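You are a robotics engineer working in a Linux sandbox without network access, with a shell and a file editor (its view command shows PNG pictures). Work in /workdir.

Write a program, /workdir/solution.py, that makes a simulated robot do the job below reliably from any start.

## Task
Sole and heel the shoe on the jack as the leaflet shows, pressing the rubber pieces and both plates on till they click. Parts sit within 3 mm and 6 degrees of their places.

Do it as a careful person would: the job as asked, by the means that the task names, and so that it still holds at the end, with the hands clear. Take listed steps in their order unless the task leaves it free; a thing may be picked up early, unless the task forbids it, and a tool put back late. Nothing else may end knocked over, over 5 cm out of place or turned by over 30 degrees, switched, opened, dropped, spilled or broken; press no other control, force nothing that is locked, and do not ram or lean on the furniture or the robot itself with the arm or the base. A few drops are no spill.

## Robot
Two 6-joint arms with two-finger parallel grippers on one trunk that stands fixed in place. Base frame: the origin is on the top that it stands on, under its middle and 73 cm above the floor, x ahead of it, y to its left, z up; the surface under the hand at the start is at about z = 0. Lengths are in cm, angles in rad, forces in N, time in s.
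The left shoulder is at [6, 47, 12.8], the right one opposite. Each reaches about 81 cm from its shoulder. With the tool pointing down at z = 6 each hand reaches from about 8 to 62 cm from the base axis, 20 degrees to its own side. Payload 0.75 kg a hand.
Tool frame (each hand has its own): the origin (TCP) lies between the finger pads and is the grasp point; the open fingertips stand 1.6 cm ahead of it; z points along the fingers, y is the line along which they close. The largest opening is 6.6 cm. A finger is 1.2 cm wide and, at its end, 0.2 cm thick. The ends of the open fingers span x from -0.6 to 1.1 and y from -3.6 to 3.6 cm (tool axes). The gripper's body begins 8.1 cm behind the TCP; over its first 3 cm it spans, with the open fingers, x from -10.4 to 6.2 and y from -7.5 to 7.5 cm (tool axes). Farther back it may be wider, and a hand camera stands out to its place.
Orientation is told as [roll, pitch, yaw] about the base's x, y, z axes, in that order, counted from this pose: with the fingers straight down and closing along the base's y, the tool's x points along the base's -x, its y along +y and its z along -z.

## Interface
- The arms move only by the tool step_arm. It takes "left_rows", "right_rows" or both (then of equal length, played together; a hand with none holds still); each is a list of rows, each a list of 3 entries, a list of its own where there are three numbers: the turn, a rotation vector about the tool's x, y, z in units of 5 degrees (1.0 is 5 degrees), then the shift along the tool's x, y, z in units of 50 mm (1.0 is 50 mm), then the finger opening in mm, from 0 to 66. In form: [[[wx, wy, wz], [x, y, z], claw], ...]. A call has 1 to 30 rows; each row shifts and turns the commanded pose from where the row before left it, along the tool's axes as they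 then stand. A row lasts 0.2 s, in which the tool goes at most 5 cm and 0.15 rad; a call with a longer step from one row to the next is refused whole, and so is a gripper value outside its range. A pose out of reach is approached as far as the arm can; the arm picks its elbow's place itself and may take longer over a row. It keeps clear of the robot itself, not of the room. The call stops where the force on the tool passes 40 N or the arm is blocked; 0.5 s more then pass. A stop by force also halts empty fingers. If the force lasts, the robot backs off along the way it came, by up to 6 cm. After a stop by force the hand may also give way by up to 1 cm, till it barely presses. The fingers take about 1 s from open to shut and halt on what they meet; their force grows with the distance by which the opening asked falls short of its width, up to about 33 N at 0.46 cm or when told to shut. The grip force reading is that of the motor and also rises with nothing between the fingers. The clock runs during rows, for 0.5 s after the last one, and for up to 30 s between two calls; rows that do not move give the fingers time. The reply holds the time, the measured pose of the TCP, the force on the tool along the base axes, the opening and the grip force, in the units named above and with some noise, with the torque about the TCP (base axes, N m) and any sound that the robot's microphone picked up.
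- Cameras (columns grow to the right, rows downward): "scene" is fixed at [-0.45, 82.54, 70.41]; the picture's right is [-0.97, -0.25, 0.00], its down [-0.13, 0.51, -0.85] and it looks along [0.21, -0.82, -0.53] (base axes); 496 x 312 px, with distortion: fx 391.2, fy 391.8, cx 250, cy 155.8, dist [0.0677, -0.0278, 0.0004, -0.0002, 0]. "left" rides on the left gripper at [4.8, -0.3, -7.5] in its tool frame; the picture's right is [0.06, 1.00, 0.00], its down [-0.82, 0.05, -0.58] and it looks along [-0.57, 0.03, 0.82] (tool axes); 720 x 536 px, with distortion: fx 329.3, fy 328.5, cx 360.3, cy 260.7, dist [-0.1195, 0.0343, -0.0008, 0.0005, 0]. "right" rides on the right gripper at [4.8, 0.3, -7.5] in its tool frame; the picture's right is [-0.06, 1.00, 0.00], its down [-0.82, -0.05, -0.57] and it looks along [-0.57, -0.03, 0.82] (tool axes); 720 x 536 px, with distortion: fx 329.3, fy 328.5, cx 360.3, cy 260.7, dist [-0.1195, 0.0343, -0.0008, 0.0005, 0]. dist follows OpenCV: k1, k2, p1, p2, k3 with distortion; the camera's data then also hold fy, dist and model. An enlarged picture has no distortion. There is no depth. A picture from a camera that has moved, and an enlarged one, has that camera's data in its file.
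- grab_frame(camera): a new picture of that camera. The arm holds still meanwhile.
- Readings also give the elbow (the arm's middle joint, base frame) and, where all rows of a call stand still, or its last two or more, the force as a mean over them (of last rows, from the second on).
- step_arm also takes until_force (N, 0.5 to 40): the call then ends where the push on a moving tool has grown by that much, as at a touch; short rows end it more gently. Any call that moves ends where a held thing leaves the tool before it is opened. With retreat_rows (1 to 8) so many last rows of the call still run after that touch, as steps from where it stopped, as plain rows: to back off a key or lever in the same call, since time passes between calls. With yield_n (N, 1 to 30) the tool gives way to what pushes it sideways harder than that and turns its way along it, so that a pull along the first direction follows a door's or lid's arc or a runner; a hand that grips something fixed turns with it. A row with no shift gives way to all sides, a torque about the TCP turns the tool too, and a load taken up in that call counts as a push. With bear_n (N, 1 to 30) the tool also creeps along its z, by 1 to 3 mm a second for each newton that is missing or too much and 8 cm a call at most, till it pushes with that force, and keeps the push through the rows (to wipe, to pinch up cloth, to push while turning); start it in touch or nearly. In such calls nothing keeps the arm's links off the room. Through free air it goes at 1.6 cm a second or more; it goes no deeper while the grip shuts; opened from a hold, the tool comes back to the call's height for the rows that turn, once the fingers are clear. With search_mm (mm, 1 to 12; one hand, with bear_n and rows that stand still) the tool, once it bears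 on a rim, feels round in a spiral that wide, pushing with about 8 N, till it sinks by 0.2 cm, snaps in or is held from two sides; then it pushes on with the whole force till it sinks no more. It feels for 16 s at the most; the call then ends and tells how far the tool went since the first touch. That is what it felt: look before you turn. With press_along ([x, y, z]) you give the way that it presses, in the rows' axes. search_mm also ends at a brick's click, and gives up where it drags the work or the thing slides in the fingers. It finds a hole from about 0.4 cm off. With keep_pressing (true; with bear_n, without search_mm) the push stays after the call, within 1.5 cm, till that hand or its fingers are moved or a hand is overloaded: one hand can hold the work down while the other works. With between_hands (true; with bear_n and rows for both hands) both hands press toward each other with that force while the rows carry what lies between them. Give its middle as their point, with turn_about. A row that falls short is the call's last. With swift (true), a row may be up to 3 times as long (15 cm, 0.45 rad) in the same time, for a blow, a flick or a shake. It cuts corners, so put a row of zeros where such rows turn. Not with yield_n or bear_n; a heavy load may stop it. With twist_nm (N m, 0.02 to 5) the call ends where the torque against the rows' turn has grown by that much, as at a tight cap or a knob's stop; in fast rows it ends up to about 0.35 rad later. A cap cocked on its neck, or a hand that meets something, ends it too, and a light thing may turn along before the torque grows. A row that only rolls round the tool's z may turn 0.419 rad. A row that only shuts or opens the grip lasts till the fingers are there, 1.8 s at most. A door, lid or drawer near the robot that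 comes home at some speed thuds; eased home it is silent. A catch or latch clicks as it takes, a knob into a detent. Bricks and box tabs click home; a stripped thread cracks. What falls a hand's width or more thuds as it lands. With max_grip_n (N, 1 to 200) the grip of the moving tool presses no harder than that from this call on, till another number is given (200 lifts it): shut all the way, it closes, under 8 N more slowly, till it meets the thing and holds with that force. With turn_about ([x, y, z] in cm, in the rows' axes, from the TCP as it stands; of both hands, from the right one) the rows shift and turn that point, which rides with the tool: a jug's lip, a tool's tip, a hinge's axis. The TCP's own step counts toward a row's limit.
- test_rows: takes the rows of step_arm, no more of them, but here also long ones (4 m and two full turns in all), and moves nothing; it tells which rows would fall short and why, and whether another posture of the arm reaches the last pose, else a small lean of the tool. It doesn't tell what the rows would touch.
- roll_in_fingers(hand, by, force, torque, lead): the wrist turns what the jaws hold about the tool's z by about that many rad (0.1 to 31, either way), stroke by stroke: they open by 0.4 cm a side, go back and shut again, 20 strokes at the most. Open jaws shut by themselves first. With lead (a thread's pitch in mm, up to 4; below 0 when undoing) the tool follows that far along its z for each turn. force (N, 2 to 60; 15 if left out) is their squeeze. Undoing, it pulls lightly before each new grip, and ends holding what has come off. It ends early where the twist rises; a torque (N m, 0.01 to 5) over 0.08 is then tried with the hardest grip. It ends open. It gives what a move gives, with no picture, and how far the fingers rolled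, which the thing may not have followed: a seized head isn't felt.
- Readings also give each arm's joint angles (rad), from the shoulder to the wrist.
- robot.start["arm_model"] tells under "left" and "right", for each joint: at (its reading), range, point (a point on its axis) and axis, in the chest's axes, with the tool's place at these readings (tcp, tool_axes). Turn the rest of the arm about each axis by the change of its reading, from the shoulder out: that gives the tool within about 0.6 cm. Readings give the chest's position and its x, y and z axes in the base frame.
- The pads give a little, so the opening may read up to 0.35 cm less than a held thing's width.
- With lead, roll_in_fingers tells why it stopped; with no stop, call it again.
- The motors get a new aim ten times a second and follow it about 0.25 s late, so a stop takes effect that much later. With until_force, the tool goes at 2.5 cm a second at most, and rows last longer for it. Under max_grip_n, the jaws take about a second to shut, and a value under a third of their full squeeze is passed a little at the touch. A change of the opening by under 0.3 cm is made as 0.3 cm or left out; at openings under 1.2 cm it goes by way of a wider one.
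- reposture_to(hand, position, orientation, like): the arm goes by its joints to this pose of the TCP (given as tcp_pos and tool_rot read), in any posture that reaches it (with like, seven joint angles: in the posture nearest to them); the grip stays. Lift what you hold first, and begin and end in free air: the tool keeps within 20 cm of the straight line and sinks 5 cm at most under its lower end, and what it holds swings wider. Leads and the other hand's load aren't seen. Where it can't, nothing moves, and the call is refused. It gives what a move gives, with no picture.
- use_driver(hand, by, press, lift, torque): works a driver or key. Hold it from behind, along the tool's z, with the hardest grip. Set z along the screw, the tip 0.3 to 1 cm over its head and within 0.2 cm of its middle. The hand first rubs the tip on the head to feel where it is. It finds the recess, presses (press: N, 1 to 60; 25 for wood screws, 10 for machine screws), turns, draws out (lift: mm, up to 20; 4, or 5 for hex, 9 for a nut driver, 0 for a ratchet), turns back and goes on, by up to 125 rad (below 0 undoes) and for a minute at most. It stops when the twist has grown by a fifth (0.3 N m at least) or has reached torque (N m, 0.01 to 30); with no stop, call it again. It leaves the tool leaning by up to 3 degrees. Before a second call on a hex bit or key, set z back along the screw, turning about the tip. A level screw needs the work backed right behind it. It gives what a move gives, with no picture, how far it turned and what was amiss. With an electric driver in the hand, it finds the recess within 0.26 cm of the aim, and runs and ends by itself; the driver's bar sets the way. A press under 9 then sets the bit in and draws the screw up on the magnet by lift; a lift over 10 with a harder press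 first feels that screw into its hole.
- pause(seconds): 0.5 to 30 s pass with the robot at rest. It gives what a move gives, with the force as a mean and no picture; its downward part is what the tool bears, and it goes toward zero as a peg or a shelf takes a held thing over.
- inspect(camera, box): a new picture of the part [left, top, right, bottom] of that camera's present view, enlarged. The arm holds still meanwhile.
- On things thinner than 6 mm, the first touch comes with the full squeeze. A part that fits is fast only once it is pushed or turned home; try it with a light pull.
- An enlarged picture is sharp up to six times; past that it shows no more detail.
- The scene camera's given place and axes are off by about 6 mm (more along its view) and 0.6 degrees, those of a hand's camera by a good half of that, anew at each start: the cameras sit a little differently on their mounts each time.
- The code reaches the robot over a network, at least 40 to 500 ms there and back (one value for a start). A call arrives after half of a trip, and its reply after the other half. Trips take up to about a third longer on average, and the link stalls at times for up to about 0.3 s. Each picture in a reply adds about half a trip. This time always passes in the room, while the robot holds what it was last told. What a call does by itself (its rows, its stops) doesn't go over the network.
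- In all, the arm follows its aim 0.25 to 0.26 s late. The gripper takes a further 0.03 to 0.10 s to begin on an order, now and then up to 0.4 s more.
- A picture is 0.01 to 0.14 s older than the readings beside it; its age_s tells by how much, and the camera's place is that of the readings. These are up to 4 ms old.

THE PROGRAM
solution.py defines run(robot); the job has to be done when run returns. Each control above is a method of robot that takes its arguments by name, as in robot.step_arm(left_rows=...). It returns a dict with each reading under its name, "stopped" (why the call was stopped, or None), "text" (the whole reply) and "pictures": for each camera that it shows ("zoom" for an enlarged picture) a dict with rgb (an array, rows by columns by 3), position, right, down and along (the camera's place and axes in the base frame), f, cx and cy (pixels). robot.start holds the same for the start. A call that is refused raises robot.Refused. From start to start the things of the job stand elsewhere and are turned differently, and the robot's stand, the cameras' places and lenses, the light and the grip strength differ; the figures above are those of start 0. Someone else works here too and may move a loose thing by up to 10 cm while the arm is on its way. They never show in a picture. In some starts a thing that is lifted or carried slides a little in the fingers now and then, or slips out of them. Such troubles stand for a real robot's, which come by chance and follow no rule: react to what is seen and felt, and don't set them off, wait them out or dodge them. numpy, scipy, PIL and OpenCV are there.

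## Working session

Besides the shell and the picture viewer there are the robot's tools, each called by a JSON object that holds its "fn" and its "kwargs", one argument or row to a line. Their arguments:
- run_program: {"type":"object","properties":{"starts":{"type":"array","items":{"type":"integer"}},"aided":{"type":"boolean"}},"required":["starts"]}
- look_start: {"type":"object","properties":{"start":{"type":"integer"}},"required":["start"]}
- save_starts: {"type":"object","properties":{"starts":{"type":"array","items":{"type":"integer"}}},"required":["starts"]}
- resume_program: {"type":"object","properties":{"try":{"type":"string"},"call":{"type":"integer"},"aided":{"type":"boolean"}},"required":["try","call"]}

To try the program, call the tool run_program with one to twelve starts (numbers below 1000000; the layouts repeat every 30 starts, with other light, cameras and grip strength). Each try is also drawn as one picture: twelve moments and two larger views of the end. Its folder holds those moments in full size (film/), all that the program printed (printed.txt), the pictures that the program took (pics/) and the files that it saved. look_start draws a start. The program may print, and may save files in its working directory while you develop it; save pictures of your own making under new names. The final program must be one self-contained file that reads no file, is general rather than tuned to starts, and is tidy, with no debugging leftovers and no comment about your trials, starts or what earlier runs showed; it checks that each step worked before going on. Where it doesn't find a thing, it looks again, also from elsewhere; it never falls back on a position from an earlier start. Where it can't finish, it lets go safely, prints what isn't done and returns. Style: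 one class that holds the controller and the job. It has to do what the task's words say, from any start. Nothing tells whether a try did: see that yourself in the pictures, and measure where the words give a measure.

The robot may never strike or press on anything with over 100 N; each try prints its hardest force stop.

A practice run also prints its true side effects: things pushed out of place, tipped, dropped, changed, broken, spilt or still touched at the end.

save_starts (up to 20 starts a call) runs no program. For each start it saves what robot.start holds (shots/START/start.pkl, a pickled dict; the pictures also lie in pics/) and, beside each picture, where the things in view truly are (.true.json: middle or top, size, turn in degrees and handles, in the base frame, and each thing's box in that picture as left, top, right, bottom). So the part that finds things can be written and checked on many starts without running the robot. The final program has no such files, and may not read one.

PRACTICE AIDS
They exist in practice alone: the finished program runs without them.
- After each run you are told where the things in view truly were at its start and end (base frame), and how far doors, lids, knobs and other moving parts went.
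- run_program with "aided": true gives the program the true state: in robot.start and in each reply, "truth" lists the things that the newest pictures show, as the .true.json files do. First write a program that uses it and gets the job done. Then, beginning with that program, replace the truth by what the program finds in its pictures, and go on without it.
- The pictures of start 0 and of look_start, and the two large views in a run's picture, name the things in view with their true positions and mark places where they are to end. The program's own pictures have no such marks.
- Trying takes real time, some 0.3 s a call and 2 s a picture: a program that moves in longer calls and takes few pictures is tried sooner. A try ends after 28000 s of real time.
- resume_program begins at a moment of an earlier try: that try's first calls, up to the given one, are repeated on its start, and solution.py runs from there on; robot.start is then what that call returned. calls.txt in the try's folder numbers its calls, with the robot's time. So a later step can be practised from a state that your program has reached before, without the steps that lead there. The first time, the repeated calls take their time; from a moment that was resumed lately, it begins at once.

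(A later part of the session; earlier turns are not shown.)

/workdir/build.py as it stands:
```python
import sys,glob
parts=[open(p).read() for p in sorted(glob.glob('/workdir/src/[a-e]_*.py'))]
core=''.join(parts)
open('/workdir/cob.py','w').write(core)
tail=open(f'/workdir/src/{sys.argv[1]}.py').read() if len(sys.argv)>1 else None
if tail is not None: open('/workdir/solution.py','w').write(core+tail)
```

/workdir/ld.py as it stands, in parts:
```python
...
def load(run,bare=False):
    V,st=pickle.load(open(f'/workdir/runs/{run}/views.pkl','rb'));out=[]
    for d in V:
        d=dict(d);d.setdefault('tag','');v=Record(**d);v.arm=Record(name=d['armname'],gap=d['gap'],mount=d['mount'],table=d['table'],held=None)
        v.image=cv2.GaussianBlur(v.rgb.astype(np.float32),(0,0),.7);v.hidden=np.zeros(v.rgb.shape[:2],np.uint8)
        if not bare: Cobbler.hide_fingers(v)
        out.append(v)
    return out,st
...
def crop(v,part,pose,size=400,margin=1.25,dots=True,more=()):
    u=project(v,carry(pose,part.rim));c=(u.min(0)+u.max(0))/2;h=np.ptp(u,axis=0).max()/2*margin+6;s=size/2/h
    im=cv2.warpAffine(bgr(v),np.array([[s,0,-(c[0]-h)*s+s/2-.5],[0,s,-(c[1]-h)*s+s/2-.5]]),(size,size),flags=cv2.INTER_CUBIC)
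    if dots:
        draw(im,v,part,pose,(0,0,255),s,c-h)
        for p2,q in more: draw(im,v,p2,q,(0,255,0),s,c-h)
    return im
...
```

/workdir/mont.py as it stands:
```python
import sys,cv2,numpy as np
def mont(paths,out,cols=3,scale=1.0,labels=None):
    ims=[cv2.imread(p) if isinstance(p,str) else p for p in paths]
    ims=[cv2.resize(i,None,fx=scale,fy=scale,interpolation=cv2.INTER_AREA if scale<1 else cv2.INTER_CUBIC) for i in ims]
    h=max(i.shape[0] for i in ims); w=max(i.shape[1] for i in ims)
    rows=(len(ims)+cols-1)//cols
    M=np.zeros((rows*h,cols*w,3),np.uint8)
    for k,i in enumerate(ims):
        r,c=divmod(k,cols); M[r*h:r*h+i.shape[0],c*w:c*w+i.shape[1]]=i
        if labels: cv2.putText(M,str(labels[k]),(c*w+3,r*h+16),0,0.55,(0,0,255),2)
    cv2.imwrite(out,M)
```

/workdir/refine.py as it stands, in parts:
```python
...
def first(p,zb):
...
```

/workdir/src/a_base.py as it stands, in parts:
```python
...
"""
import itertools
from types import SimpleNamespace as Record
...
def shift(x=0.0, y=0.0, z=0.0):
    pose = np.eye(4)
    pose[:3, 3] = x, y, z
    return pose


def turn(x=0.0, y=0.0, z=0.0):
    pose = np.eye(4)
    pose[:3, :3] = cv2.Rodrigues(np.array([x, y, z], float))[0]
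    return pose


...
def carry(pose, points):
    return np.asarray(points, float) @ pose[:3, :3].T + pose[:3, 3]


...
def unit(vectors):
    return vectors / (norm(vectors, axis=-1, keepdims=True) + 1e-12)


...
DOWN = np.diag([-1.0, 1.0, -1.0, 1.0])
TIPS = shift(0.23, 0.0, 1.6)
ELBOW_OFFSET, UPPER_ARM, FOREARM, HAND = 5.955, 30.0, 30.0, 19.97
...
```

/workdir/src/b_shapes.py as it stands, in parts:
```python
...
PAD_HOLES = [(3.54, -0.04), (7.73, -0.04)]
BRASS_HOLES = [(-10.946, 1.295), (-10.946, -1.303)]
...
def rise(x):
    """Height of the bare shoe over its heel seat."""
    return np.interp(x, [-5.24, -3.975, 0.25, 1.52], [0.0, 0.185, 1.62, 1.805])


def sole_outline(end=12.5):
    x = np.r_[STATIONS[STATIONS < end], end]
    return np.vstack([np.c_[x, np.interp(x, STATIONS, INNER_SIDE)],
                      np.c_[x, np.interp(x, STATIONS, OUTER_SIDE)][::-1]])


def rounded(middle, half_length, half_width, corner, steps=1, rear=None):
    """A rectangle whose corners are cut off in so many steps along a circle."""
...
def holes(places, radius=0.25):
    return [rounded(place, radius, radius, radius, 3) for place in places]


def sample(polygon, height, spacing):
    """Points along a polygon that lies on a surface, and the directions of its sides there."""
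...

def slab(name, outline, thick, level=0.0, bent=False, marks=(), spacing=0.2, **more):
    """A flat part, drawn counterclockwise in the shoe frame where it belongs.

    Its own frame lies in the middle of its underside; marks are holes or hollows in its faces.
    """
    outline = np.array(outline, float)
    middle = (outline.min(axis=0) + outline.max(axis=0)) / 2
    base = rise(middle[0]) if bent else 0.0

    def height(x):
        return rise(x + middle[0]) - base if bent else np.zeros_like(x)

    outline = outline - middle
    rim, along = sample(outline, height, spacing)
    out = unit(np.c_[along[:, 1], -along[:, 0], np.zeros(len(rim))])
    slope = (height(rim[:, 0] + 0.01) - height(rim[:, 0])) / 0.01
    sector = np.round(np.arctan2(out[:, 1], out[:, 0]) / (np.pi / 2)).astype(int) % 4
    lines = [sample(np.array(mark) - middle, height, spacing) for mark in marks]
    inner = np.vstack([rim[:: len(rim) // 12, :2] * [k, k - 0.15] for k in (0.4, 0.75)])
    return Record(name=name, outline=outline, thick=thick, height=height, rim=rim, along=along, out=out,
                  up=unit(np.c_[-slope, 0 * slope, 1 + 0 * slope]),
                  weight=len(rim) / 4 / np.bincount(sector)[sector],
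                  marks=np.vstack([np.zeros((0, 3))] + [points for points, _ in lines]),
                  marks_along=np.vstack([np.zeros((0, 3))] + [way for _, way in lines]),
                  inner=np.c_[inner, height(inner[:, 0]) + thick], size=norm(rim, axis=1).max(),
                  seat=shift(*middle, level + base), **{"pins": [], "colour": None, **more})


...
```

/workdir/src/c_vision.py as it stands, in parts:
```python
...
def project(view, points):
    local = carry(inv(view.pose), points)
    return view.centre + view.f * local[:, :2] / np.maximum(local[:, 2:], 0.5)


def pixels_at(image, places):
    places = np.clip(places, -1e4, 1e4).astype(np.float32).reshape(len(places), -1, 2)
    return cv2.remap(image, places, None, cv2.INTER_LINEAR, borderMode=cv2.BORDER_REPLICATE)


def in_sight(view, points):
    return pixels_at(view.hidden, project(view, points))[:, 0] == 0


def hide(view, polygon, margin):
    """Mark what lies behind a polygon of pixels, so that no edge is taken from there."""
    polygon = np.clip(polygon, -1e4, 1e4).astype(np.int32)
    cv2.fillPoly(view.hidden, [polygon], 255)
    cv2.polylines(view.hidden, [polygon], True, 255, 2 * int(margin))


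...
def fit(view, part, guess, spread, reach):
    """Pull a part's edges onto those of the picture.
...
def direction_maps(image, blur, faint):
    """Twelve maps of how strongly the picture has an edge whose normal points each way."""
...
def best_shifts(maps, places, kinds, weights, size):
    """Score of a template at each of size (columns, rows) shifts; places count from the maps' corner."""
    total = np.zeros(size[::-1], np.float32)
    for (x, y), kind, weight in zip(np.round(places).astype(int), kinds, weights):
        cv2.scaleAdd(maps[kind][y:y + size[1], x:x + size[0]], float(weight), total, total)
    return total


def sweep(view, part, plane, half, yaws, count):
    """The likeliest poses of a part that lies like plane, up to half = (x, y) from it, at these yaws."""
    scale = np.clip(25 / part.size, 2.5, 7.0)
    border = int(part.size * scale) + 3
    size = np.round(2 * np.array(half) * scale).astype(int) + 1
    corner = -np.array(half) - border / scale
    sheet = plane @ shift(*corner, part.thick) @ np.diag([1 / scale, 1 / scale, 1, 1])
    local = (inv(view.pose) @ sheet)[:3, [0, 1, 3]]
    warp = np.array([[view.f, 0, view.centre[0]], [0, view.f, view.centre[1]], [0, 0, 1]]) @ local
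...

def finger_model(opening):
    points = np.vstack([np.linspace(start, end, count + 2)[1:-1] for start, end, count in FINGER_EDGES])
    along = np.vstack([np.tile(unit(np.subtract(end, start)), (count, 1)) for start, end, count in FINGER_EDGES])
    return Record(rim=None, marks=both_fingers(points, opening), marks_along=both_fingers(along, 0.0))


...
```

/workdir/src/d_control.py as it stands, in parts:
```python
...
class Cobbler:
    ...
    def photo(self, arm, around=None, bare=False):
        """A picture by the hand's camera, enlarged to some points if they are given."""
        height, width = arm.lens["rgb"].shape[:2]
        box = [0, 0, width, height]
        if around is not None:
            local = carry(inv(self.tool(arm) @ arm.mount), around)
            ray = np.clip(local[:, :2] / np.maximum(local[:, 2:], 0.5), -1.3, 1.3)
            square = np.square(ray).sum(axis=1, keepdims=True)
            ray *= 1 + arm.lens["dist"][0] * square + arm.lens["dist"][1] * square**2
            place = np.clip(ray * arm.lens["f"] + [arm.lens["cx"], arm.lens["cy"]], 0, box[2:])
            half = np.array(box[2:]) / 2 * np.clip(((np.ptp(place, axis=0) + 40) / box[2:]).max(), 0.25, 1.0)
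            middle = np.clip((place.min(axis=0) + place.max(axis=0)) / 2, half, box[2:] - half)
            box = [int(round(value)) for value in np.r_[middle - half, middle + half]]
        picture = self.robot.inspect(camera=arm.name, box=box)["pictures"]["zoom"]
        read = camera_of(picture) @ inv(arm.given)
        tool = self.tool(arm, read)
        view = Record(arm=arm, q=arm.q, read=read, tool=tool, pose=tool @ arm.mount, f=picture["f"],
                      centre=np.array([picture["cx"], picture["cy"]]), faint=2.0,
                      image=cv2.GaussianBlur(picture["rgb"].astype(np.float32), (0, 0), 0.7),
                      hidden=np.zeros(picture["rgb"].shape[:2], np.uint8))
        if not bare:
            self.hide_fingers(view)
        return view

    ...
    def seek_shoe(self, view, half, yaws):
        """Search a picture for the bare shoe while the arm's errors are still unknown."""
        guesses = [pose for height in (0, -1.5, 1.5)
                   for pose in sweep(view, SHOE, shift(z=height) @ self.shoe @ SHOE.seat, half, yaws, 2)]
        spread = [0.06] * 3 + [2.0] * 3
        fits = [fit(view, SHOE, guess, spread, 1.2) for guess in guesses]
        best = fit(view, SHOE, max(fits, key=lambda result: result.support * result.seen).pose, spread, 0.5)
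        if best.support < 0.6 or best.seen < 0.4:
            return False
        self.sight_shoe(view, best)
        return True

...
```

```bash
cd /workdir; python - <<'E'
s=open('src/a_base.py').read()
s=s.replace("TIPS = shift(0.23, 0.0, 1.6)","TIPS = shift(0.4, 0.0, 1.6)")
open('src/a_base.py','w').write(s)

s=open('src/b_shapes.py').read()
i=s.index('def slab(')
s=s[:i]+'''def slab(name, outline, thick, level=0.0, bent=False, marks=(), spacing=0.2, grips=(), **more):
    """A flat part, drawn counterclockwise in the shoe frame where it belongs.

    Its own frame lies in the middle of its underside. marks are holes or hollows in its faces, grips
    the lines (x, y, direction) across which it may be pinched. More may be told: colour (mean and
    spread of its tone against the table's), lies (how it may rest on a table), twins (turns that
    leave it the same), entry (height over its seat at which it engages), pegs (their length),
    bite (least height of the fingertips over its underside), presses (where to press for the click).
    """
    outline = np.array(outline, float)
    middle = (outline.min(axis=0) + outline.max(axis=0)) / 2
    base = rise(middle[0]) if bent else 0.0

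    def height(x):
        return rise(x + middle[0]) - base if bent else np.zeros_like(x)

    def slope(x):
        return (height(x + 0.05) - height(x - 0.05)) / 0.1

    def pinch(x, y, direction):
        frame = shift(*(x, y) - middle) @ turn(z=direction)
        local = carry(inv(frame), rim)
        span = local[np.abs(local[:, 0]) < 0.5, 1]
        x, y, _ = carry(frame, (0, (span.max() + span.min()) / 2, 0))
        return shift(x, y, height(x)) @ turn(y=-np.arctan(slope(x))) @ turn(z=direction), np.ptp(span)

    outline = outline - middle
    rim, along = sample(outline, height, spacing)
    out = unit(np.c_[along[:, 1], -along[:, 0], np.zeros(len(rim))])
    sector = np.round(np.arctan2(out[:, 1], out[:, 0]) / (np.pi / 2)).astype(int) % 4
    lines = [sample(np.array(mark) - middle, height, spacing) for mark in marks]
    inner = np.vstack([rim[:: len(rim) // 12, :2] * [k, k - 0.15] for k in (0.4, 0.75)])
    usual = dict(pins=[], colour=None, lies=[np.eye(4)], twins=[np.eye(4)], pegs=0.0, bite=0.05, presses=[])
    return Record(name=name, outline=outline, thick=thick, height=height, rim=rim, along=along, out=out,
                  up=unit(np.c_[-slope(rim[:, 0]), np.zeros(len(rim)), np.ones(len(rim))]), sector=sector,
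                  weight=len(rim) / 4 / np.bincount(sector)[sector],
                  marks=np.vstack([np.zeros((0, 3))] + [points for points, _ in lines]),
                  marks_along=np.vstack([np.zeros((0, 3))] + [way for _, way in lines]),
                  inner=np.c_[inner, height(inner[:, 0]) + thick], size=norm(rim, axis=1).max(),
                  grips=[pinch(*line) for line in grips], seat=shift(*middle, level + base), **{**usual, **more})


def half_turns(thick, *axes):
    return [np.eye(4)] + [shift(z=thick / 2) @ turn(*np.pi * np.eye(3)[axis]) @ shift(z=-thick / 2) for axis in axes]


TAN = (0.13, -0.2, 0.03), (0.03, 0.06, 0.17)
BROWN = (0.16, 0.018, -0.45), (0.035, 0.035, 0.18)
BLACK = (-0.115, 0.213, -0.88), (0.03, 0.035, 0.22)
STEEL = (-0.105, 0.185, 0.15), (0.03, 0.04, 0.35)
WHITE = (-0.09, 0.15, 0.3), (0.03, 0.04, 0.2)
HEEL_GRIPS = [(-6.1, 0, 0.05), (-7.2, 0, 0.03)]

SHOE = slab("shoe", sole_outline(), 0.0, bent=True, spacing=0.3,
            marks=[rounded((5.88, -0.062), 2.965, 2.467, 1.193), rounded((-1.863, 0.38), 4.49, 0.77, 0.0)])
SHOE.pins = [carry(inv(SHOE.seat), [(x, y, rise(x)), (x, y, top)])
             for places, top in ((HEEL_PINS, HEEL_PIN_TOP), (TOE_PINS, TOE_PIN_TOP)) for x, y in places]
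SHANK = slab("steel shank", rounded((-1.863, 0.38), 4.4, 0.7, 0.29), 0.3, -0.3, bent=True, spacing=0.12,
             grips=[(x, 0.38, 0) for x in (-1.863, -0.7, -3.0)], colour=STEEL, twins=half_turns(0.3, 1),
             lies=[turn(y=0.24), turn(x=np.pi / 2) @ turn(y=0.24), turn(x=-np.pi / 2) @ turn(y=0.24)],
             entry=0.3, bite=0.08)
CORK = slab("cork filler", rounded((5.88, -0.062), 2.895, 2.395, 1.19), 0.4, 1.405,
            grips=[(5.88, -0.062, k * np.pi / 2) for k in (0, 1)] + [(5.88 + x, -0.062, 0) for x in (-1.1, 1.1)],
            colour=((0.21, -0.225, -0.27), (0.04, 0.05, 0.2)), twins=half_turns(0.4, 0, 1, 2), entry=0.4, bite=0.12)
OUTSOLE = slab("leather outsole", sole_outline(), 0.5, 0.0, bent=True, spacing=0.3,
               marks=holes(HEEL_PINS + TOE_PINS + PAD_HOLES), grips=[(-3.8, 0, 0.09)], colour=TAN,
               lies=[turn(y=0.1)], entry=HEEL_PIN_TOP)
LIFTS = [slab(f"{kind} heel lift", sole_outline(-5.38), 0.5, level, marks=holes(HEEL_PINS, 0.28), grips=HEEL_GRIPS,
              colour=colour, entry=HEEL_PIN_TOP - level)
         for level, (kind, colour) in zip((0.5, 1.0, 1.5, 2.0), [("brown", BROWN), ("tan", TAN)] * 2)]
RUBBER = slab("rubber heel piece", sole_outline(-5.38), 0.6, 2.5, marks=holes(HEEL_PINS + BRASS_HOLES),
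              grips=HEEL_GRIPS, colour=BLACK, entry=HEEL_PIN_TOP - 2.5, presses=[(0.26, 0)])
BRASS = slab("brass heel plate", [(-12.28, 0.87), (-12.28, -0.87), (-11.95, -1.43), (-11.45, -1.95), (-10.9, -2.32),
                                  (-10.25, -2.6), (-9.65, -2.735), (-9.65, 2.735), (-10.25, 2.6), (-10.9, 2.32),
                                  (-11.45, 1.95), (-11.95, 1.43)], 0.4, 3.1, spacing=0.15,
             grips=[(-11, 0, np.pi / 2), (-9.9, 0, 0)], colour=((0.12, -0.75, 0.0), (0.1, 0.25, 0.35)),
             entry=0.4, pegs=0.4, presses=[(0, 0)])
PAD = slab("rubber grip pad", rounded((5.635, -0.04), 3.295, 2.69, 1.8, 4, 1.37), 0.4, 2.305,
           grips=[(x, 0, 0) for x in (5.5, 4.4, 6.6)], colour=BLACK, entry=0.45, pegs=0.45, presses=[(0, 0)])
TOE = slab("steel toe plate", [(9.63, -3.72), (10.45, -3.25), (11.1, -2.77), (11.55, -2.32), (11.97, -1.85),
                               (12.345, -1.22), (12.345, 0.0), (11.97, 0.73), (11.55, 1.29), (11.1, 1.82),
                               (10.45, 2.44), (9.63, 3.035)], 0.4, 2.305, marks=holes(TOE_PINS), spacing=0.15,
           grips=[(11, -0.6, np.pi / 2)], colour=STEEL, entry=TOE_PIN_TOP - 2.305, presses=[(-0.37, -0.1)])
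LEAFLET_ORDER = [SHANK, CORK, OUTSOLE, *LIFTS, RUBBER, BRASS, PAD, TOE]

# The boards' posts: corners (x, y, x, y) and height.
SOLE_POSTS = [(3.3, -6.7, 7.7, -2.3, 3.6), (-10.3, -6.05, -7.2, -2.95, 1.8), (-5.1, 4.8, -4.1, 7.2, 3.6),
              (-12.9, 4.8, -11.9, 7.2, 1.8), (-0.1, 4.7, 3.1, 7.3, 1.8), (9.3, 4.7, 12.1, 7.3, 1.8)]
BOARD = slab("board", rounded((0, 0), 14, 9, 0.0), 0.8, spacing=0.4, colour=WHITE)
LEAFLET = slab("leaflet", rounded((0, 0), 21, 14.1, 0.0), 0.0, spacing=0.7, colour=WHITE)
'''
open('src/b_shapes.py','w').write(s)

s=open('src/c_vision.py').read()
i=s.index('def sweep(');j=s.index('def finger_model(')
s=s[:i]+'''def tone(colours):
    """Redness, blueness and brightness, such that a colour cast or an exposure only shifts them."""
    red, green, blue = np.moveaxis(np.log(colours + 8), -1, 0)
    return np.stack([red - green, blue - green, green], axis=-1)


def likeness(view, part, colours):
    if part.colour is None or view.table is None:
        return np.ones(colours.shape[:-1], np.float32)
    mean, spread = part.colour
    return (1 + np.square((tone(colours) - view.table - mean) / spread).sum(axis=-1) / 8) ** -2


def plan_maps(view, part, sheet, shape):
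    """The picture laid out on a plane: its direction maps, and last its likeness to a part's colour."""
    local = (inv(view.pose) @ sheet)[:3, [0, 1, 3]]
    warp = np.array([[view.f, 0, view.centre[0]], [0, view.f, view.centre[1]], [0, 0, 1]]) @ local
    finer = view.f * norm(sheet[:3, 0]) / norm(local @ [shape[0] / 2, shape[1] / 2, 1])
    flags = cv2.INTER_LINEAR | cv2.WARP_INVERSE_MAP
    image = cv2.warpPerspective(cv2.GaussianBlur(view.image, (0, 0), 0.4 * finer), warp, shape, flags=flags)
    blind = cv2.warpPerspective(view.hidden, warp, shape, flags=flags, borderValue=255) > 0
    blind |= np.add.outer(local[2, 1] * np.arange(shape[1]), local[2, 0] * np.arange(shape[0])) + local[2, 2] < 1
    blind = cv2.dilate(blind.astype(np.uint8), np.ones((3, 3))) > 0
    maps = direction_maps(image, 1.0, 2.5 * view.faint) + [likeness(view, part, image)]
    return [np.where(blind, 0.2, layer).astype(np.float32) for layer in maps]


def sweep(view, part, planes, half, yaws, count, lie=np.eye(4)):
    """The likeliest poses of a part that lies on one of some planes, up to half = (x, y) from its origin."""
    scale = min(30 / part.size, 6.0)
    border = int(part.size * scale) + 3
    size = np.round(2 * np.array(half) * scale).astype(int) + 1
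    picks = np.searchsorted(np.cumsum(part.weight), (np.arange(48) + 0.5) / 48 * part.weight.sum())
    every = len(part.marks) // 16 + 1
    points = carry(lie, np.vstack([part.rim[picks], part.marks[::every]]) + [0, 0, part.thick])
    along = carry(lie, np.vstack([part.along[picks], part.marks_along[::every]]))
    inner = carry(lie, part.inner)
    weights = np.r_[np.full(len(points), 1 / len(points)), np.full(len(inner), 0.6 / len(inner))]
    found = []
    for plane in planes:
        sheet = plane @ shift(*-np.array(half) - border / scale, points[:, 2].mean()) @ np.diag([1 / scale] * 3 + [1])
        maps = plan_maps(view, part, sheet, tuple(int(n) for n in size + 2 * border))
        if maps[12].max() < 0.25:
            continue
        for yaw in yaws:
            kinds = np.round((np.arctan2(along[:, 1], along[:, 0]) + yaw) * 12 / np.pi + 6).astype(int) % 12
            places = carry(turn(z=yaw), np.vstack([points, inner]))[:, :2] * scale + border
            score = best_shifts(maps, places, np.r_[kinds, [12] * len(inner)], weights, size)
            for _ in range(count):
                _, value, _, place = cv2.minMaxLoc(score)
                found.append((value, plane @ shift(*np.array(place) / scale - half) @ turn(z=yaw) @ lie))
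                cv2.circle(score, place, int(1.5 * scale), -1.0, -1)
    kept = []
    for _, pose in sorted(found, key=lambda entry: -entry[0]):
        if all(departure(part, pose, other) > 0.45 * part.size for other in kept):
            kept.append(pose)
            if len(kept) == count:
                break
    return kept


def departure(part, pose, other):
    """How far any point of a part's rim lies from where it would at another pose that looks the same."""
    rim = part.rim[::8]
    return min(norm(carry(pose @ twin, rim) - carry(other, rim), axis=1).max() for twin in part.twins)


def judge(view, part, guess, spread, reach):
    """A fit with its merit: how well edges and colour speak for the part being there."""
    result = fit(view, part, guess, spread, reach)
    inner = carry(result.pose, part.inner)
    shown = in_sight(view, inner)
    colour = np.median(likeness(view, part, pixels_at(view.image, project(view, inner))[shown, 0])) if shown.any() else 0
    result.merit = result.support * colour**0.3 * min(1.0, 0.4 + 0.75 * result.seen) * (result.seen > 0.3)
    return result


def search(view, part, planes, half, count=4, lies=None):
    """Fits of a part, at any yaw, on some planes; the best comes first."""
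    yaws = np.arange(0, 2 * np.pi, 0.09)
    guesses = [pose for lie in lies or part.lies for pose in sweep(view, part, planes, half, yaws, count, lie)]
    results = [judge(view, part, guess, [0.12] * 3 + [0.8] * 3, 0.3 + 0.06 * part.size) for guess in guesses]
    return sorted(results, key=lambda result: -result.merit)


'''+s[j:]
s=s.replace("import itertools","import itertools")
open('src/c_vision.py','w').write(s)
s=open('src/d_control.py').read()
s=s.replace('''        guesses = [pose for height in (0, -1.5, 1.5)
                   for pose in sweep(view, SHOE, shift(z=height) @ self.shoe @ SHOE.seat, half, yaws, 2)]''','''        guesses = [pose for height in (0, -1.5, 1.5)
                   for pose in sweep(view, SHOE, [shift(z=height) @ self.shoe @ SHOE.seat], half, yaws, 2)]''')
s=s.replace("faint=2.0,","faint=2.0, table=arm.table,")
open('src/d_control.py','w').write(s)
E
python build.py x_collect; cat > t.py <<'E'
from ld import *
from mont import mont
import time,sys
KINDS=[SHANK,CORK,OUTSOLE,LIFTS[0],LIFTS[1],RUBBER,BRASS,PAD,TOE,BOARD]
def table(v):
    X=np.array([(x,y,0) for x in range(8,50,2) for y in range(-56,58,2)],float)
    return np.median(tone(pixels_at(v.image,project(v,X[in_sight(v,X)]))[:,0]),0)
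OUT=[]
for run in sorted(glob.glob('runs/015_start*')):
    V,st=load(run[5:]);tr={(t['name'],tuple(t['centre'])):t for v in V for t in v.truth or []}
    d=st['shoe'][:3,3]-[*[t for t in tr.values() if t['name']=='lasted shoe'][0]['centre'][:2],13.35]
    S=[v for v in V if v.tag=='survey'];t0=time.time();res={}
    for v,c in zip(S,[(18,18),(40,16),(42,42),(22,46),(25,-20),(25,-42)]):
        v.table=table(v)
        for z in (0,13.35): pass
        hide(v,cv2.convexHull(project(v,np.vstack([carry(st['shoe']@SHOE.seat,SHOE.rim),carry(st['shoe']@SHOE.seat,SHOE.rim)*[1,1,0]+[0,0,1.5]])).astype(np.float32))[:,0],3)
        for p in KINDS:
            for r in search(v,p,[shift(*c,0 if p is BOARD else 1.2)],(22,22)):
                ts=[t for t in tr.values() if t['name'].endswith(p.name)]
                e=[(norm(r.pose[:2,3]-d[:2]-t['centre'][:2]),t) for t in ts];e,t=min(e,key=lambda x:x[0]) if e else (99,None)
                yaw=np.degrees(np.arctan2(r.pose[1,0],r.pose[0,0]));dy=abs((yaw-t['yaw']+180)%360-180) if t else 0
                if len(p.twins)>1 or p is BOARD or p is PAD: dy=min(dy,180-dy)
                res.setdefault(p.name,[]).append((r.merit,e<1.8 and dy<20,v.n,r,tuple(t['centre']) if t else None))
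    line=[]
    for k,L in res.items():
        T={}
        for m,ok,n,r,key in L:
            if ok: T[key]=max(T.get(key,0),m)
        F=max([x for x in L if not x[1]],key=lambda x:x[0],default=(0,))
        line.append('%s %s|%.2f'%(k.split()[0][:3]+k.split()[-1][:2],','.join('%.2f'%m for m in T.values()) or '--',F[0]))
    print(run[14:],'%.0fs'%(time.time()-t0),'  '.join(line),flush=True);OUT.append((run,res))
pickle.dump(OUT,open('surv.pkl','wb'))
E
python t.py
```

```text
11 13s stesh 0.93|0.54  corfi 0.89|0.48  leaou 0.58|0.28  tanli 0.84,0.90|0.40  rubpi 0.67|0.45  brapl 0.91|0.49  rubpa 0.95|0.46  stepl 0.76|0.46  boabo 0.76,0.74|0.44  broli 0.84,0.86|0.37
16 14s stesh 0.90|0.60  corfi 0.84|0.55  leaou 0.62|0.33  broli 0.90,0.83|0.47  tanli 0.91,0.89|0.70  rubpi 0.73|0.48  brapl 0.83|0.59  rubpa --|0.59  stepl 0.88|0.39  boabo 0.84,0.67|0.59
18 17s stesh 0.85|0.72  leaou 0.78|0.33  tanli 0.86,0.82|0.65  rubpi 0.83|0.46  brapl 0.84|0.58  rubpa --|0.52  stepl 0.75|0.44  boabo 0.80,0.62|0.58  corfi --|0.48  broli 0.86,0.76|0.42
20 17s stesh 0.59|0.58  leaou 0.73|0.28  broli 0.94,0.90|0.36  tanli 0.93,0.91|0.43  rubpi 0.90|0.44  brapl 0.93|0.54  rubpa 0.33|0.52  stepl 0.42|0.40  boabo 0.81,0.70|0.56  corfi 0.90|0.62
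3 13s stesh 0.65|0.52  corfi 0.53|0.51  leaou 0.57|0.30  broli 0.88,0.88|0.36  tanli 0.90,0.89|0.66  rubpi 0.82|0.49  brapl 0.95|0.57  rubpa 0.97|0.55  stepl 0.80|0.41  boabo 0.72,0.75|0.53
36 17s stesh 0.66|0.56  corfi 0.69|0.68  leaou 0.90|0.42  broli 0.89,0.87|0.35  tanli 0.92,0.85|0.66  rubpi 0.79|0.46  brapl 0.97|0.59  rubpa 0.93|0.54  stepl 0.77|0.38  boabo 0.74,0.70|0.37
47 17s stesh 0.95|0.54  leaou 0.83|0.37  rubpi 0.83|0.43  rubpa 0.95|0.51  stepl 0.75|0.45  boabo 0.82,0.72|0.62  corfi 0.92|0.55  broli 0.88,0.81|0.40  tanli 0.91,0.93|0.61  brapl 0.91|0.55
5 18s stesh 0.51|0.56  corfi 0.93|0.74  leaou 0.91|0.36  broli 0.92,0.87|0.41  tanli 0.87,0.87|0.70  rubpi 0.83|0.45  brapl 0.87|0.51  rubpa 0.97|0.66  stepl 0.79|0.38  boabo 0.84,0.63|0.53
8 18s stesh 0.77|0.53  corfi 0.88|0.66  leaou 0.68|0.30  tanli 0.85,0.75|0.66  rubpi 0.64|0.49  brapl 0.71|0.56  rubpa 0.97|0.70  stepl --|0.43  boabo 0.70,0.52|0.45  broli 0.69,0.77|0.33
9 19s stesh 0.87|0.52  corfi 0.86|0.52  leaou 0.84|0.41  broli 0.91,0.90|0.38  tanli 0.88,0.87|0.73  rubpi 0.86|0.42  brapl 0.90|0.56  rubpa 0.96|0.58  stepl 0.81|0.43  boabo 0.70,0.79|0.58
```

```bash
cd /workdir; cat > t2.py <<'E'
from ld import *
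from mont import mont
P={p.name:p for p in [SHANK,CORK,OUTSOLE,LIFTS[0],LIFTS[1],RUBBER,BRASS,PAD,TOE,BOARD]}
OUT=pickle.load(open('surv.pkl','rb'));I=[];L=[];I2=[];L2=[]
for run,res in OUT:
    V,_=load(run[5:])
    for k,C in res.items():
        F=max([x for x in C if not x[1]],key=lambda x:x[0],default=None)
        if F and F[0]>.57: I.append(crop(V[F[2]],P[k],F[3].pose,160,1.8));L.append('%s %s %.2f'%(run[14:],k.split()[-1][:5],F[0]))
        T=max([x for x in C if x[1]],key=lambda x:x[0],default=None)
        if T and T[0]<.7: I2.append(crop(V[T[2]],P[k],T[3].pose,160,1.8));L2.append('T%s %s %.2f'%(run[14:],k.split()[-1][:5],T[0]))
mont(I+I2,'v/a.png',10,1,L+L2)
E
python t2.py
```

```text
(no output)
```

View /workdir/v/a.png

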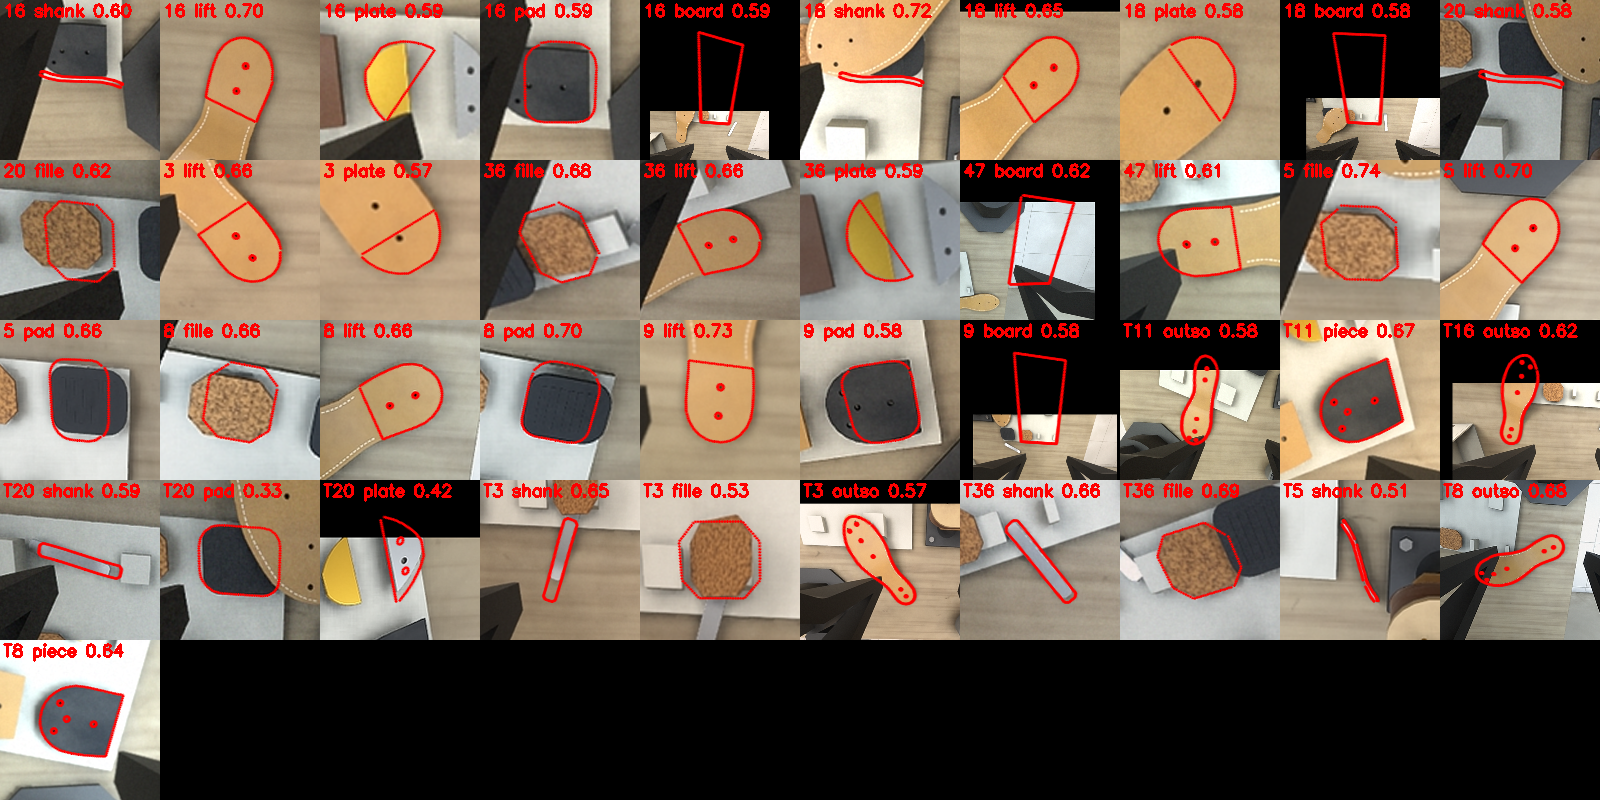

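```bash
cd /workdir; cat >> src/c_vision.py <<'E'


def recognise(view, part, guess, half):
    """The best fit of a part near where it was last seen, also if it now leans or lies otherwise."""
    place = shift(*guess[:3, 3])
    guesses = [guess] + sweep(view, part, [guess], (half, half), np.arange(-0.2, 0.21, 0.08), 2)
    results = [judge(view, part, pose, [0.1] * 3 + [0.6] * 3, 0.5) for pose in guesses]
    leaning = [place @ turn(lean * np.cos(way), lean * np.sin(way)) for lean, step in ((0.3, 1.05), (0.65, 0.7))
               for way in np.arange(0, 6.2, step)]
    for planes in ([place, shift(z=-1.2) @ place], leaning):
        if max(result.merit for result in results) < 0.75:
            results += search(view, part, planes, (half, half), 5)
    best = max(results, key=lambda result: result.merit)
    results = [judge(view, part, best.pose @ twist, [0.15] * 3 + [0.6] * 3, 0.25) for twist in
               [np.eye(4)] + [turn(*way) for way in np.r_[np.eye(3)[:2], -np.eye(3)[:2]] * 0.4 / part.size]
               + [turn(z=np.pi)] * (part is PAD)]
    return max(results, key=lambda result: result.merit)
E
python build.py x_collect; cat > t3.py <<'E'
from ld import *
from mont import mont
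import time,sys
P={p.name:p for p in [SHANK,CORK,OUTSOLE,LIFTS[0],LIFTS[1],RUBBER,BRASS,PAD,TOE,BOARD]}
def table(v):
    X=np.array([(x,y,0) for x in range(8,50,2) for y in range(-56,58,2)],float)
    return np.median(tone(pixels_at(v.image,project(v,X[in_sight(v,X)]))[:,0]),0)
rng=np.random.default_rng(0);I=[];L=[];T={}
for run in sorted(glob.glob('runs/015_start*')):
    V,st=load(run[5:]);tr={(t['name'],tuple(t['centre'])):t for v in V for t in v.truth or []}
    d=st['shoe'][:3,3]-[*[t for t in tr.values() if t['name']=='lasted shoe'][0]['centre'][:2],13.35]
    for v in V:
        if v.tag in('','survey'): continue
        v.table=np.median([table(w) for w in V if w.tag=='survey' and w.arm.name==v.arm.name],0)
        p=P[v.tag];t=v.true;t0=time.time()
        g=shift(*d+rng.normal(0,.4,3))@shift(*t['centre'])@turn(z=np.radians(t['yaw'])+rng.normal(0,.05))@p.lies[0]
        r=recognise(v,p,g,2.5);dt=time.time()-t0
        tilt=np.degrees(np.arccos(r.pose[2,2]));c=carry(r.pose,(0,0,p.thick/2))
        T.setdefault(p.name,[]).append('%s:%.2f'%(run[14:],r.merit))
        if p is SHANK or p is OUTSOLE or t['tilt']>1 or r.merit<.65:
            print(run[14:],p.name[-7:],'m %.2f seen %.2f'%(r.merit,r.seen),'tilt %.0f/%d'%(tilt,t['tilt']),'z %.2f/%.1f'%(c[2]-d[2],t['centre'][2]),'%.1fs'%dt)
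            if r.merit<.72: I.append(crop(v,p,r.pose,240,1.4));L.append('%s %.2f'%(run[14:],r.merit))
for k in T: print(k,' '.join(T[k]))
mont(I,'v/a.png',7,1,L)
E
python t3.py
```

```text
11 l shank m 0.75 seen 1.00 tilt 27/7 z -0.36/0.6 4.1s
11 l shank m 0.81 seen 1.00 tilt 6/7 z -0.23/0.6 1.1s
11 outsole m 0.54 seen 0.68 tilt 11/8 z 1.30/1.2 1.6s
11 outsole m 0.87 seen 0.96 tilt 7/8 z 1.67/1.2 1.5s
11 e plate m 0.59 seen 1.00 tilt 1/0 z 2.34/2.0 1.8s
16 l shank m 0.81 seen 1.00 tilt 14/14 z 0.23/0.3 3.8s
16 l shank m 0.63 seen 1.00 tilt 21/14 z -0.00/0.3 1.0s
16 outsole m 0.49 seen 0.63 tilt 2/2 z 1.62/1.5 1.5s
16 outsole m 0.53 seen 0.93 tilt 6/2 z 2.49/1.5 1.6s
18 l shank m 0.77 seen 1.00 tilt 10/166 z 0.46/0.3 3.7s
18 l shank m 0.70 seen 1.00 tilt 15/166 z 0.35/0.3 3.8s
18  filler m 0.59 seen 1.00 tilt 1/0 z 2.19/2.0 1.3s
18  filler m 0.61 seen 1.00 tilt 1/0 z 2.05/2.0 1.3s
18 outsole m 0.32 seen 0.79 tilt 23/2 z 2.34/1.5 1.4s
18 outsole m 0.45 seen 0.92 tilt 1/2 z 2.27/1.5 1.6s
18 rip pad m 0.24 seen 1.00 tilt 43/0 z 0.39/1.8 1.3s
18 rip pad m 0.20 seen 1.00 tilt 2/0 z 0.59/1.8 1.4s
18 e plate m 0.46 seen 1.00 tilt 1/0 z 1.90/2.0 1.1s
20 l shank m 0.62 seen 1.00 tilt 18/14 z 0.13/1.1 3.3s
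20 l shank m 0.53 seen 1.00 tilt 19/14 z -0.15/1.1 2.3s
20 outsole m 0.59 seen 0.68 tilt 17/17 z 2.02/1.4 0.9s
20 outsole m 0.85 seen 0.95 tilt 17/17 z 2.16/1.4 0.3s
20 rip pad m 0.51 seen 1.00 tilt 27/17 z 0.05/2.2 0.8s
20 rip pad m 0.32 seen 1.00 tilt 15/17 z 2.51/2.2 0.8s
3 l shank m 0.68 seen 1.00 tilt 8/8 z 0.54/0.7 2.4s
3 l shank m 0.51 seen 1.00 tilt 74/8 z -1.32/0.7 2.3s
3  filler m 0.78 seen 1.00 tilt 40/141 z 2.95/2.8 1.0s
3  filler m 0.74 seen 1.00 tilt 40/141 z 2.93/2.8 0.9s
3 outsole m 0.84 seen 0.73 tilt 8/7 z 2.84/2.2 1.3s
3 outsole m 0.82 seen 0.94 tilt 8/7 z 2.80/2.2 0.5s
3 e plate m 0.53 seen 1.00 tilt 3/0 z 1.76/2.0 1.5s
36 l shank m 0.79 seen 1.00 tilt 14/9 z 0.53/0.7 4.4s
36 l shank m 0.66 seen 1.00 tilt 12/9 z 0.49/0.7 2.8s
36  filler m 0.75 seen 1.00 tilt 11/11 z 1.67/1.5 0.2s
36  filler m 0.68 seen 1.00 tilt 13/11 z 0.30/1.5 0.8s
36 outsole m 0.77 seen 0.67 tilt 3/3 z 1.51/0.8 1.1s
36 outsole m 0.79 seen 0.97 tilt 3/3 z 1.47/0.8 1.1s
36 e plate m 0.49 seen 1.00 tilt 4/0 z 1.75/2.0 1.0s
47 l shank m 0.87 seen 1.00 tilt 17/14 z -0.21/0.3 0.9s
47 l shank m 0.72 seen 1.00 tilt 10/14 z -0.36/0.3 2.5s
47 outsole m 0.45 seen 0.78 tilt 7/6 z -0.32/0.6 1.1s
47 outsole m 0.73 seen 0.90 tilt 5/6 z 1.51/0.6 1.1s
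47 el lift m 0.50 seen 1.00 tilt 0/0 z 2.10/2.1 1.0s
47 l plate m 0.50 seen 1.00 tilt 10/0 z 2.10/1.8 1.0s
5 l shank m 0.45 seen 0.71 tilt 25/90 z 1.23/0.7 3.5s
5 l shank m 0.35 seen 1.00 tilt 106/90 z -0.57/0.7 3.8s
5 outsole m 0.38 seen 0.79 tilt 18/8 z 0.44/1.2 1.6s
5 outsole m 0.78 seen 0.97 tilt 7/8 z 1.89/1.2 1.5s
5 e plate m 0.39 seen 1.00 tilt 6/0 z 1.69/2.0 1.7s
8 l shank m 0.56 seen 1.00 tilt 16/14 z 0.05/0.3 4.0s
8 outsole m 0.74 seen 0.69 tilt 10/10 z 1.37/0.9 1.6s
8 outsole m 0.84 seen 0.93 tilt 11/10 z 1.56/0.9 1.7s
8 e plate m 0.43 seen 1.00 tilt 3/0 z 1.92/2.0 1.6s
9 l shank m 0.75 seen 1.00 tilt 13/166 z 0.25/0.3 3.8s
9 l shank m 0.79 seen 1.00 tilt 10/166 z -0.48/0.3 0.9s
9 outsole m 0.44 seen 0.74 tilt 4/3 z 0.64/0.9 1.6s
9 outsole m 0.68 seen 0.92 tilt 3/3 z 1.70/0.9 1.7s
9 e plate m 0.61 seen 1.00 tilt 2/0 z 1.76/2.0 1.7s
steel shank 11:0.75 11:0.81 16:0.81 16:0.63 18:0.77 18:0.70 20:0.62 20:0.53 3:0.68 3:0.51 36:0.79 36:0.66 47:0.87 47:0.72 5:0.45 5:0.35 8:0.56 9:0.75 9:0.79
cork filler 11:0.89 11:0.82 16:0.88 16:0.86 18:0.59 18:0.61 20:0.91 20:0.74 3:0.78 3:0.74 36:0.75 36:0.68 47:0.85 47:0.80 5:0.79 5:0.89 8:0.84 8:0.77 9:0.81 9:0.87
leather outsole 11:0.54 11:0.87 16:0.49 16:0.53 18:0.32 18:0.45 20:0.59 20:0.85 3:0.84 3:0.82 36:0.77 36:0.79 47:0.45 47:0.73 5:0.38 5:0.78 8:0.74 8:0.84 9:0.44 9:0.68
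rubber grip pad 11:0.80 11:0.78 18:0.24 18:0.20 20:0.51 20:0.32 3:0.81 3:0.81 36:0.75 36:0.73 47:0.77 47:0.75 5:0.74 5:0.73 8:0.80 8:0.74 9:0.83 9:0.71
brown heel lift 11:0.90 11:0.79 16:0.92 16:0.86 18:0.88 18:0.68 20:0.91 20:0.75 3:0.90 3:0.71 36:0.90 36:0.83 47:0.78 47:0.50 5:0.89 5:0.71 8:0.80 8:0.70 9:0.91 9:0.82
rubber heel piece 11:0.79 11:0.76 16:0.90 16:0.86 18:0.85 18:0.83 20:0.87 20:0.84 3:0.81 3:0.86 36:0.88 36:0.83 47:0.86 47:0.83 5:0.85 5:0.79 8:0.84 8:0.79 9:0.90 9:0.85
brass heel plate 11:0.90 11:0.73 16:0.90 16:0.75 18:0.82 18:0.69 20:0.81 20:0.67 3:0.91 3:0.86 36:0.87 36:0.74 47:0.78 47:0.50 5:0.87 5:0.66 8:0.85 8:0.73 9:0.85 9:0.75
steel toe plate 11:0.89 11:0.59 16:0.88 16:0.67 18:0.84 18:0.46 20:0.69 20:0.65 3:0.87 3:0.53 36:0.85 36:0.49 47:0.87 47:0.81 5:0.85 5:0.39 8:0.84 8:0.43 9:0.83 9:0.61
```

View /workdir/v/a.png

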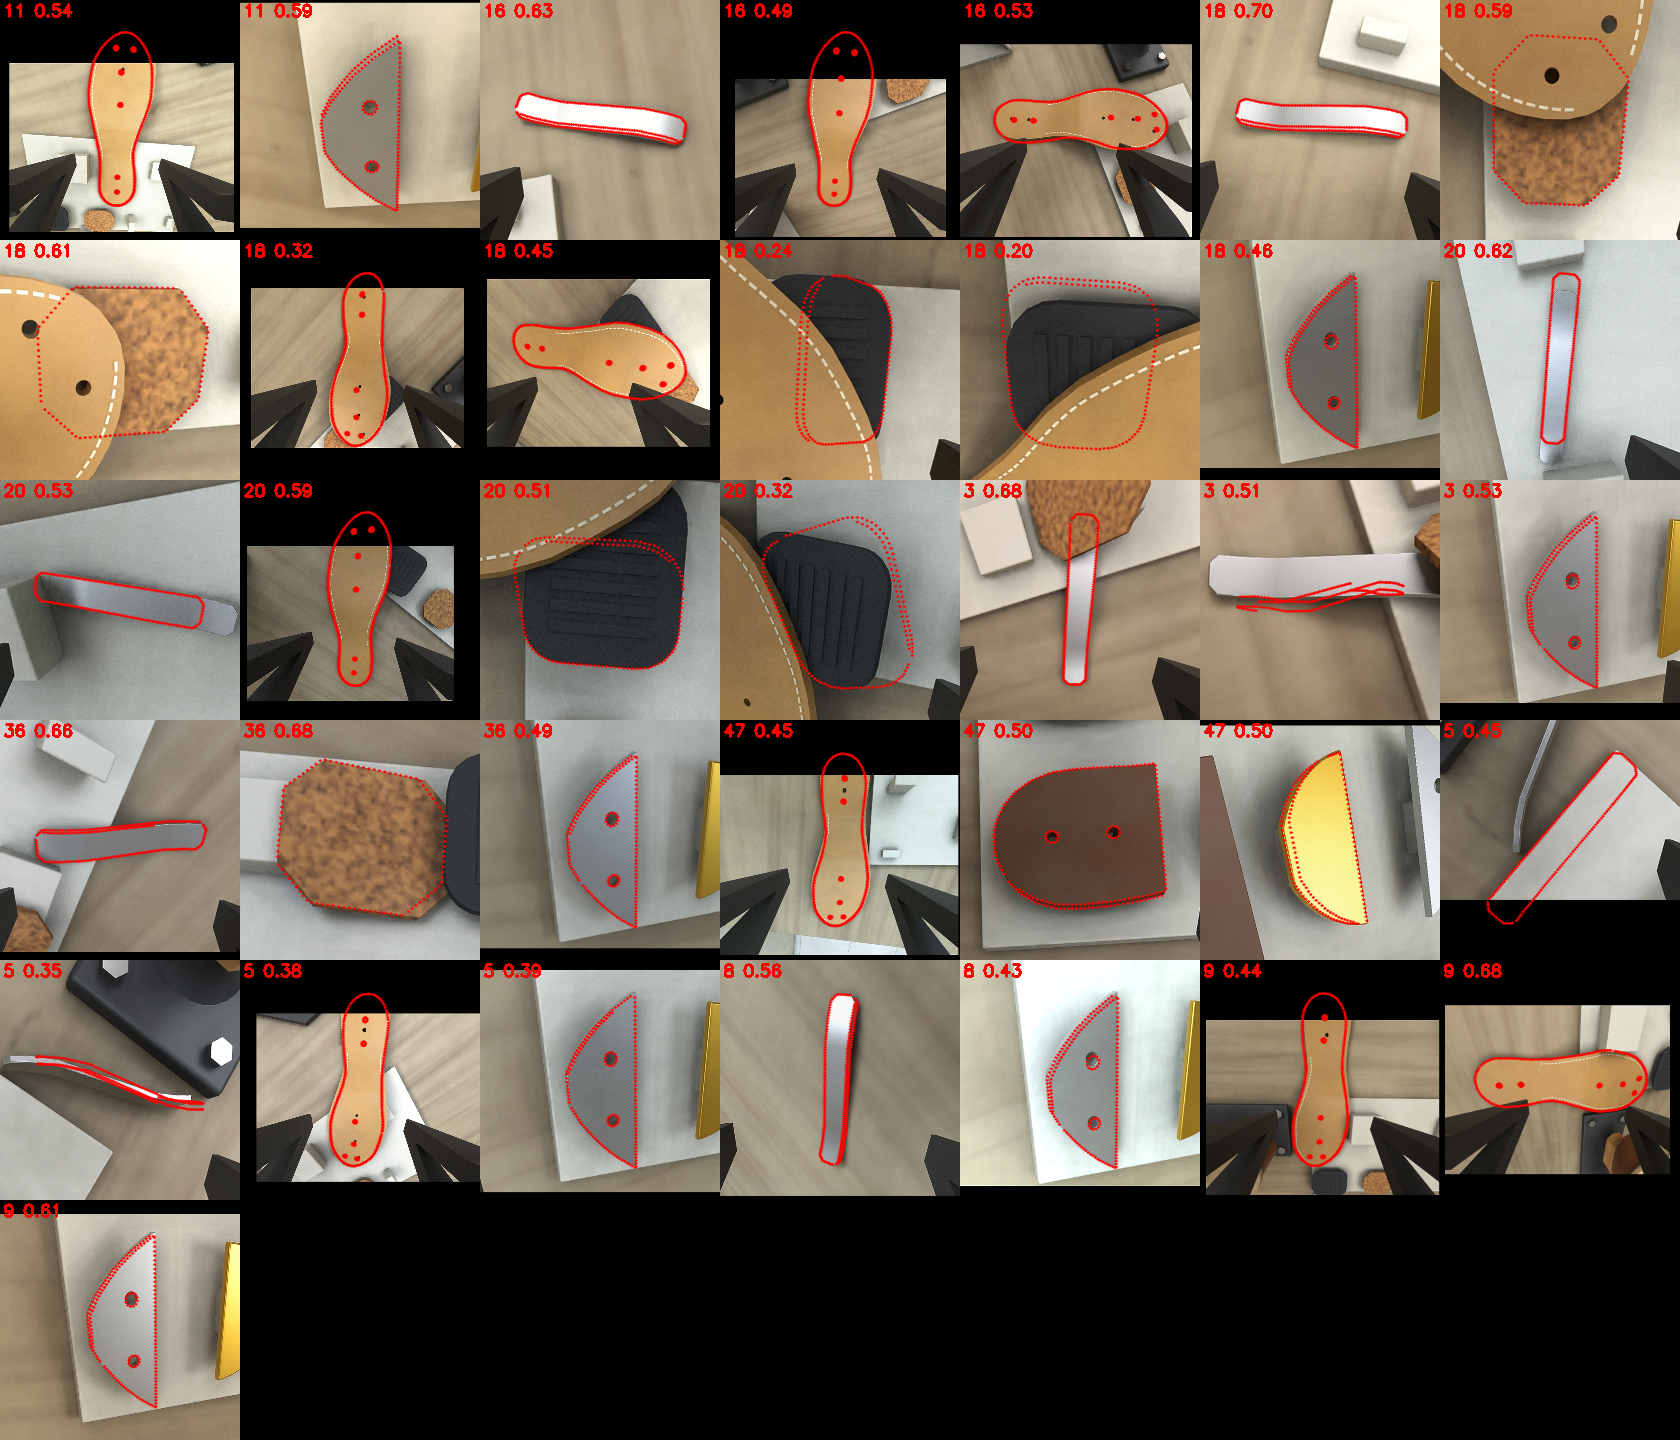

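```bash
cd /workdir; cat >> ld.py <<'E'
def table(v):
    X=np.array([(x,y,0) for x in range(8,50,2) for y in range(-56,58,2)],float)
    return np.median(tone(pixels_at(v.image,project(v,X[in_sight(v,X)]))[:,0]),0)
def load15(run):
    V,st=load(run);tr={(t['name'],tuple(t['centre'])):t for v in V for t in v.truth or []}
    d=st['shoe'][:3,3]-[*[t for t in tr.values() if t['name']=='lasted shoe'][0]['centre'][:2],13.35]
    for v in V: v.table=np.median([table(w) for w in V if w.tag=='survey' and w.arm.name==v.arm.name],0)
    return V,d
P={p.name:p for p in LEAFLET_ORDER[::-1]}
E
python - <<'E'
from ld import *
from mont import mont
I=[]
for s,n in ((5,'steel toe plate'),(8,'steel toe plate'),(47,'brass heel plate'),(8,'steel shank')):
    V,d=load15(f'015_start{s}');v=[v for v in V if v.tag==n][-1];p=P[n];t=v.true
    r=recognise(v,p,shift(*d)@shift(*t['centre'])@turn(z=np.radians(t['yaw']))@p.lies[0],2)
    print(r.merit,r.support,carry(inv(r.pose),v.pose[:3,3]))
    I+=[crop(v,p,r.pose,450,1.1,False),crop(v,p,r.pose,450,1.1)]
mont(I,'v/a.png',4)
E
```

```text
0.39209592324566145 0.5337440650256051 [ 3.356 -3.93  16.974]
0.41623711419627807 0.6601299519988248 [ 5.274 -5.367 16.06 ]
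0.47081635489334184 0.6784886018404015 [-11.106   1.674  12.997]
0.48534019286135366 0.7393072420431825 [  1.44  -11.775  12.778]
```

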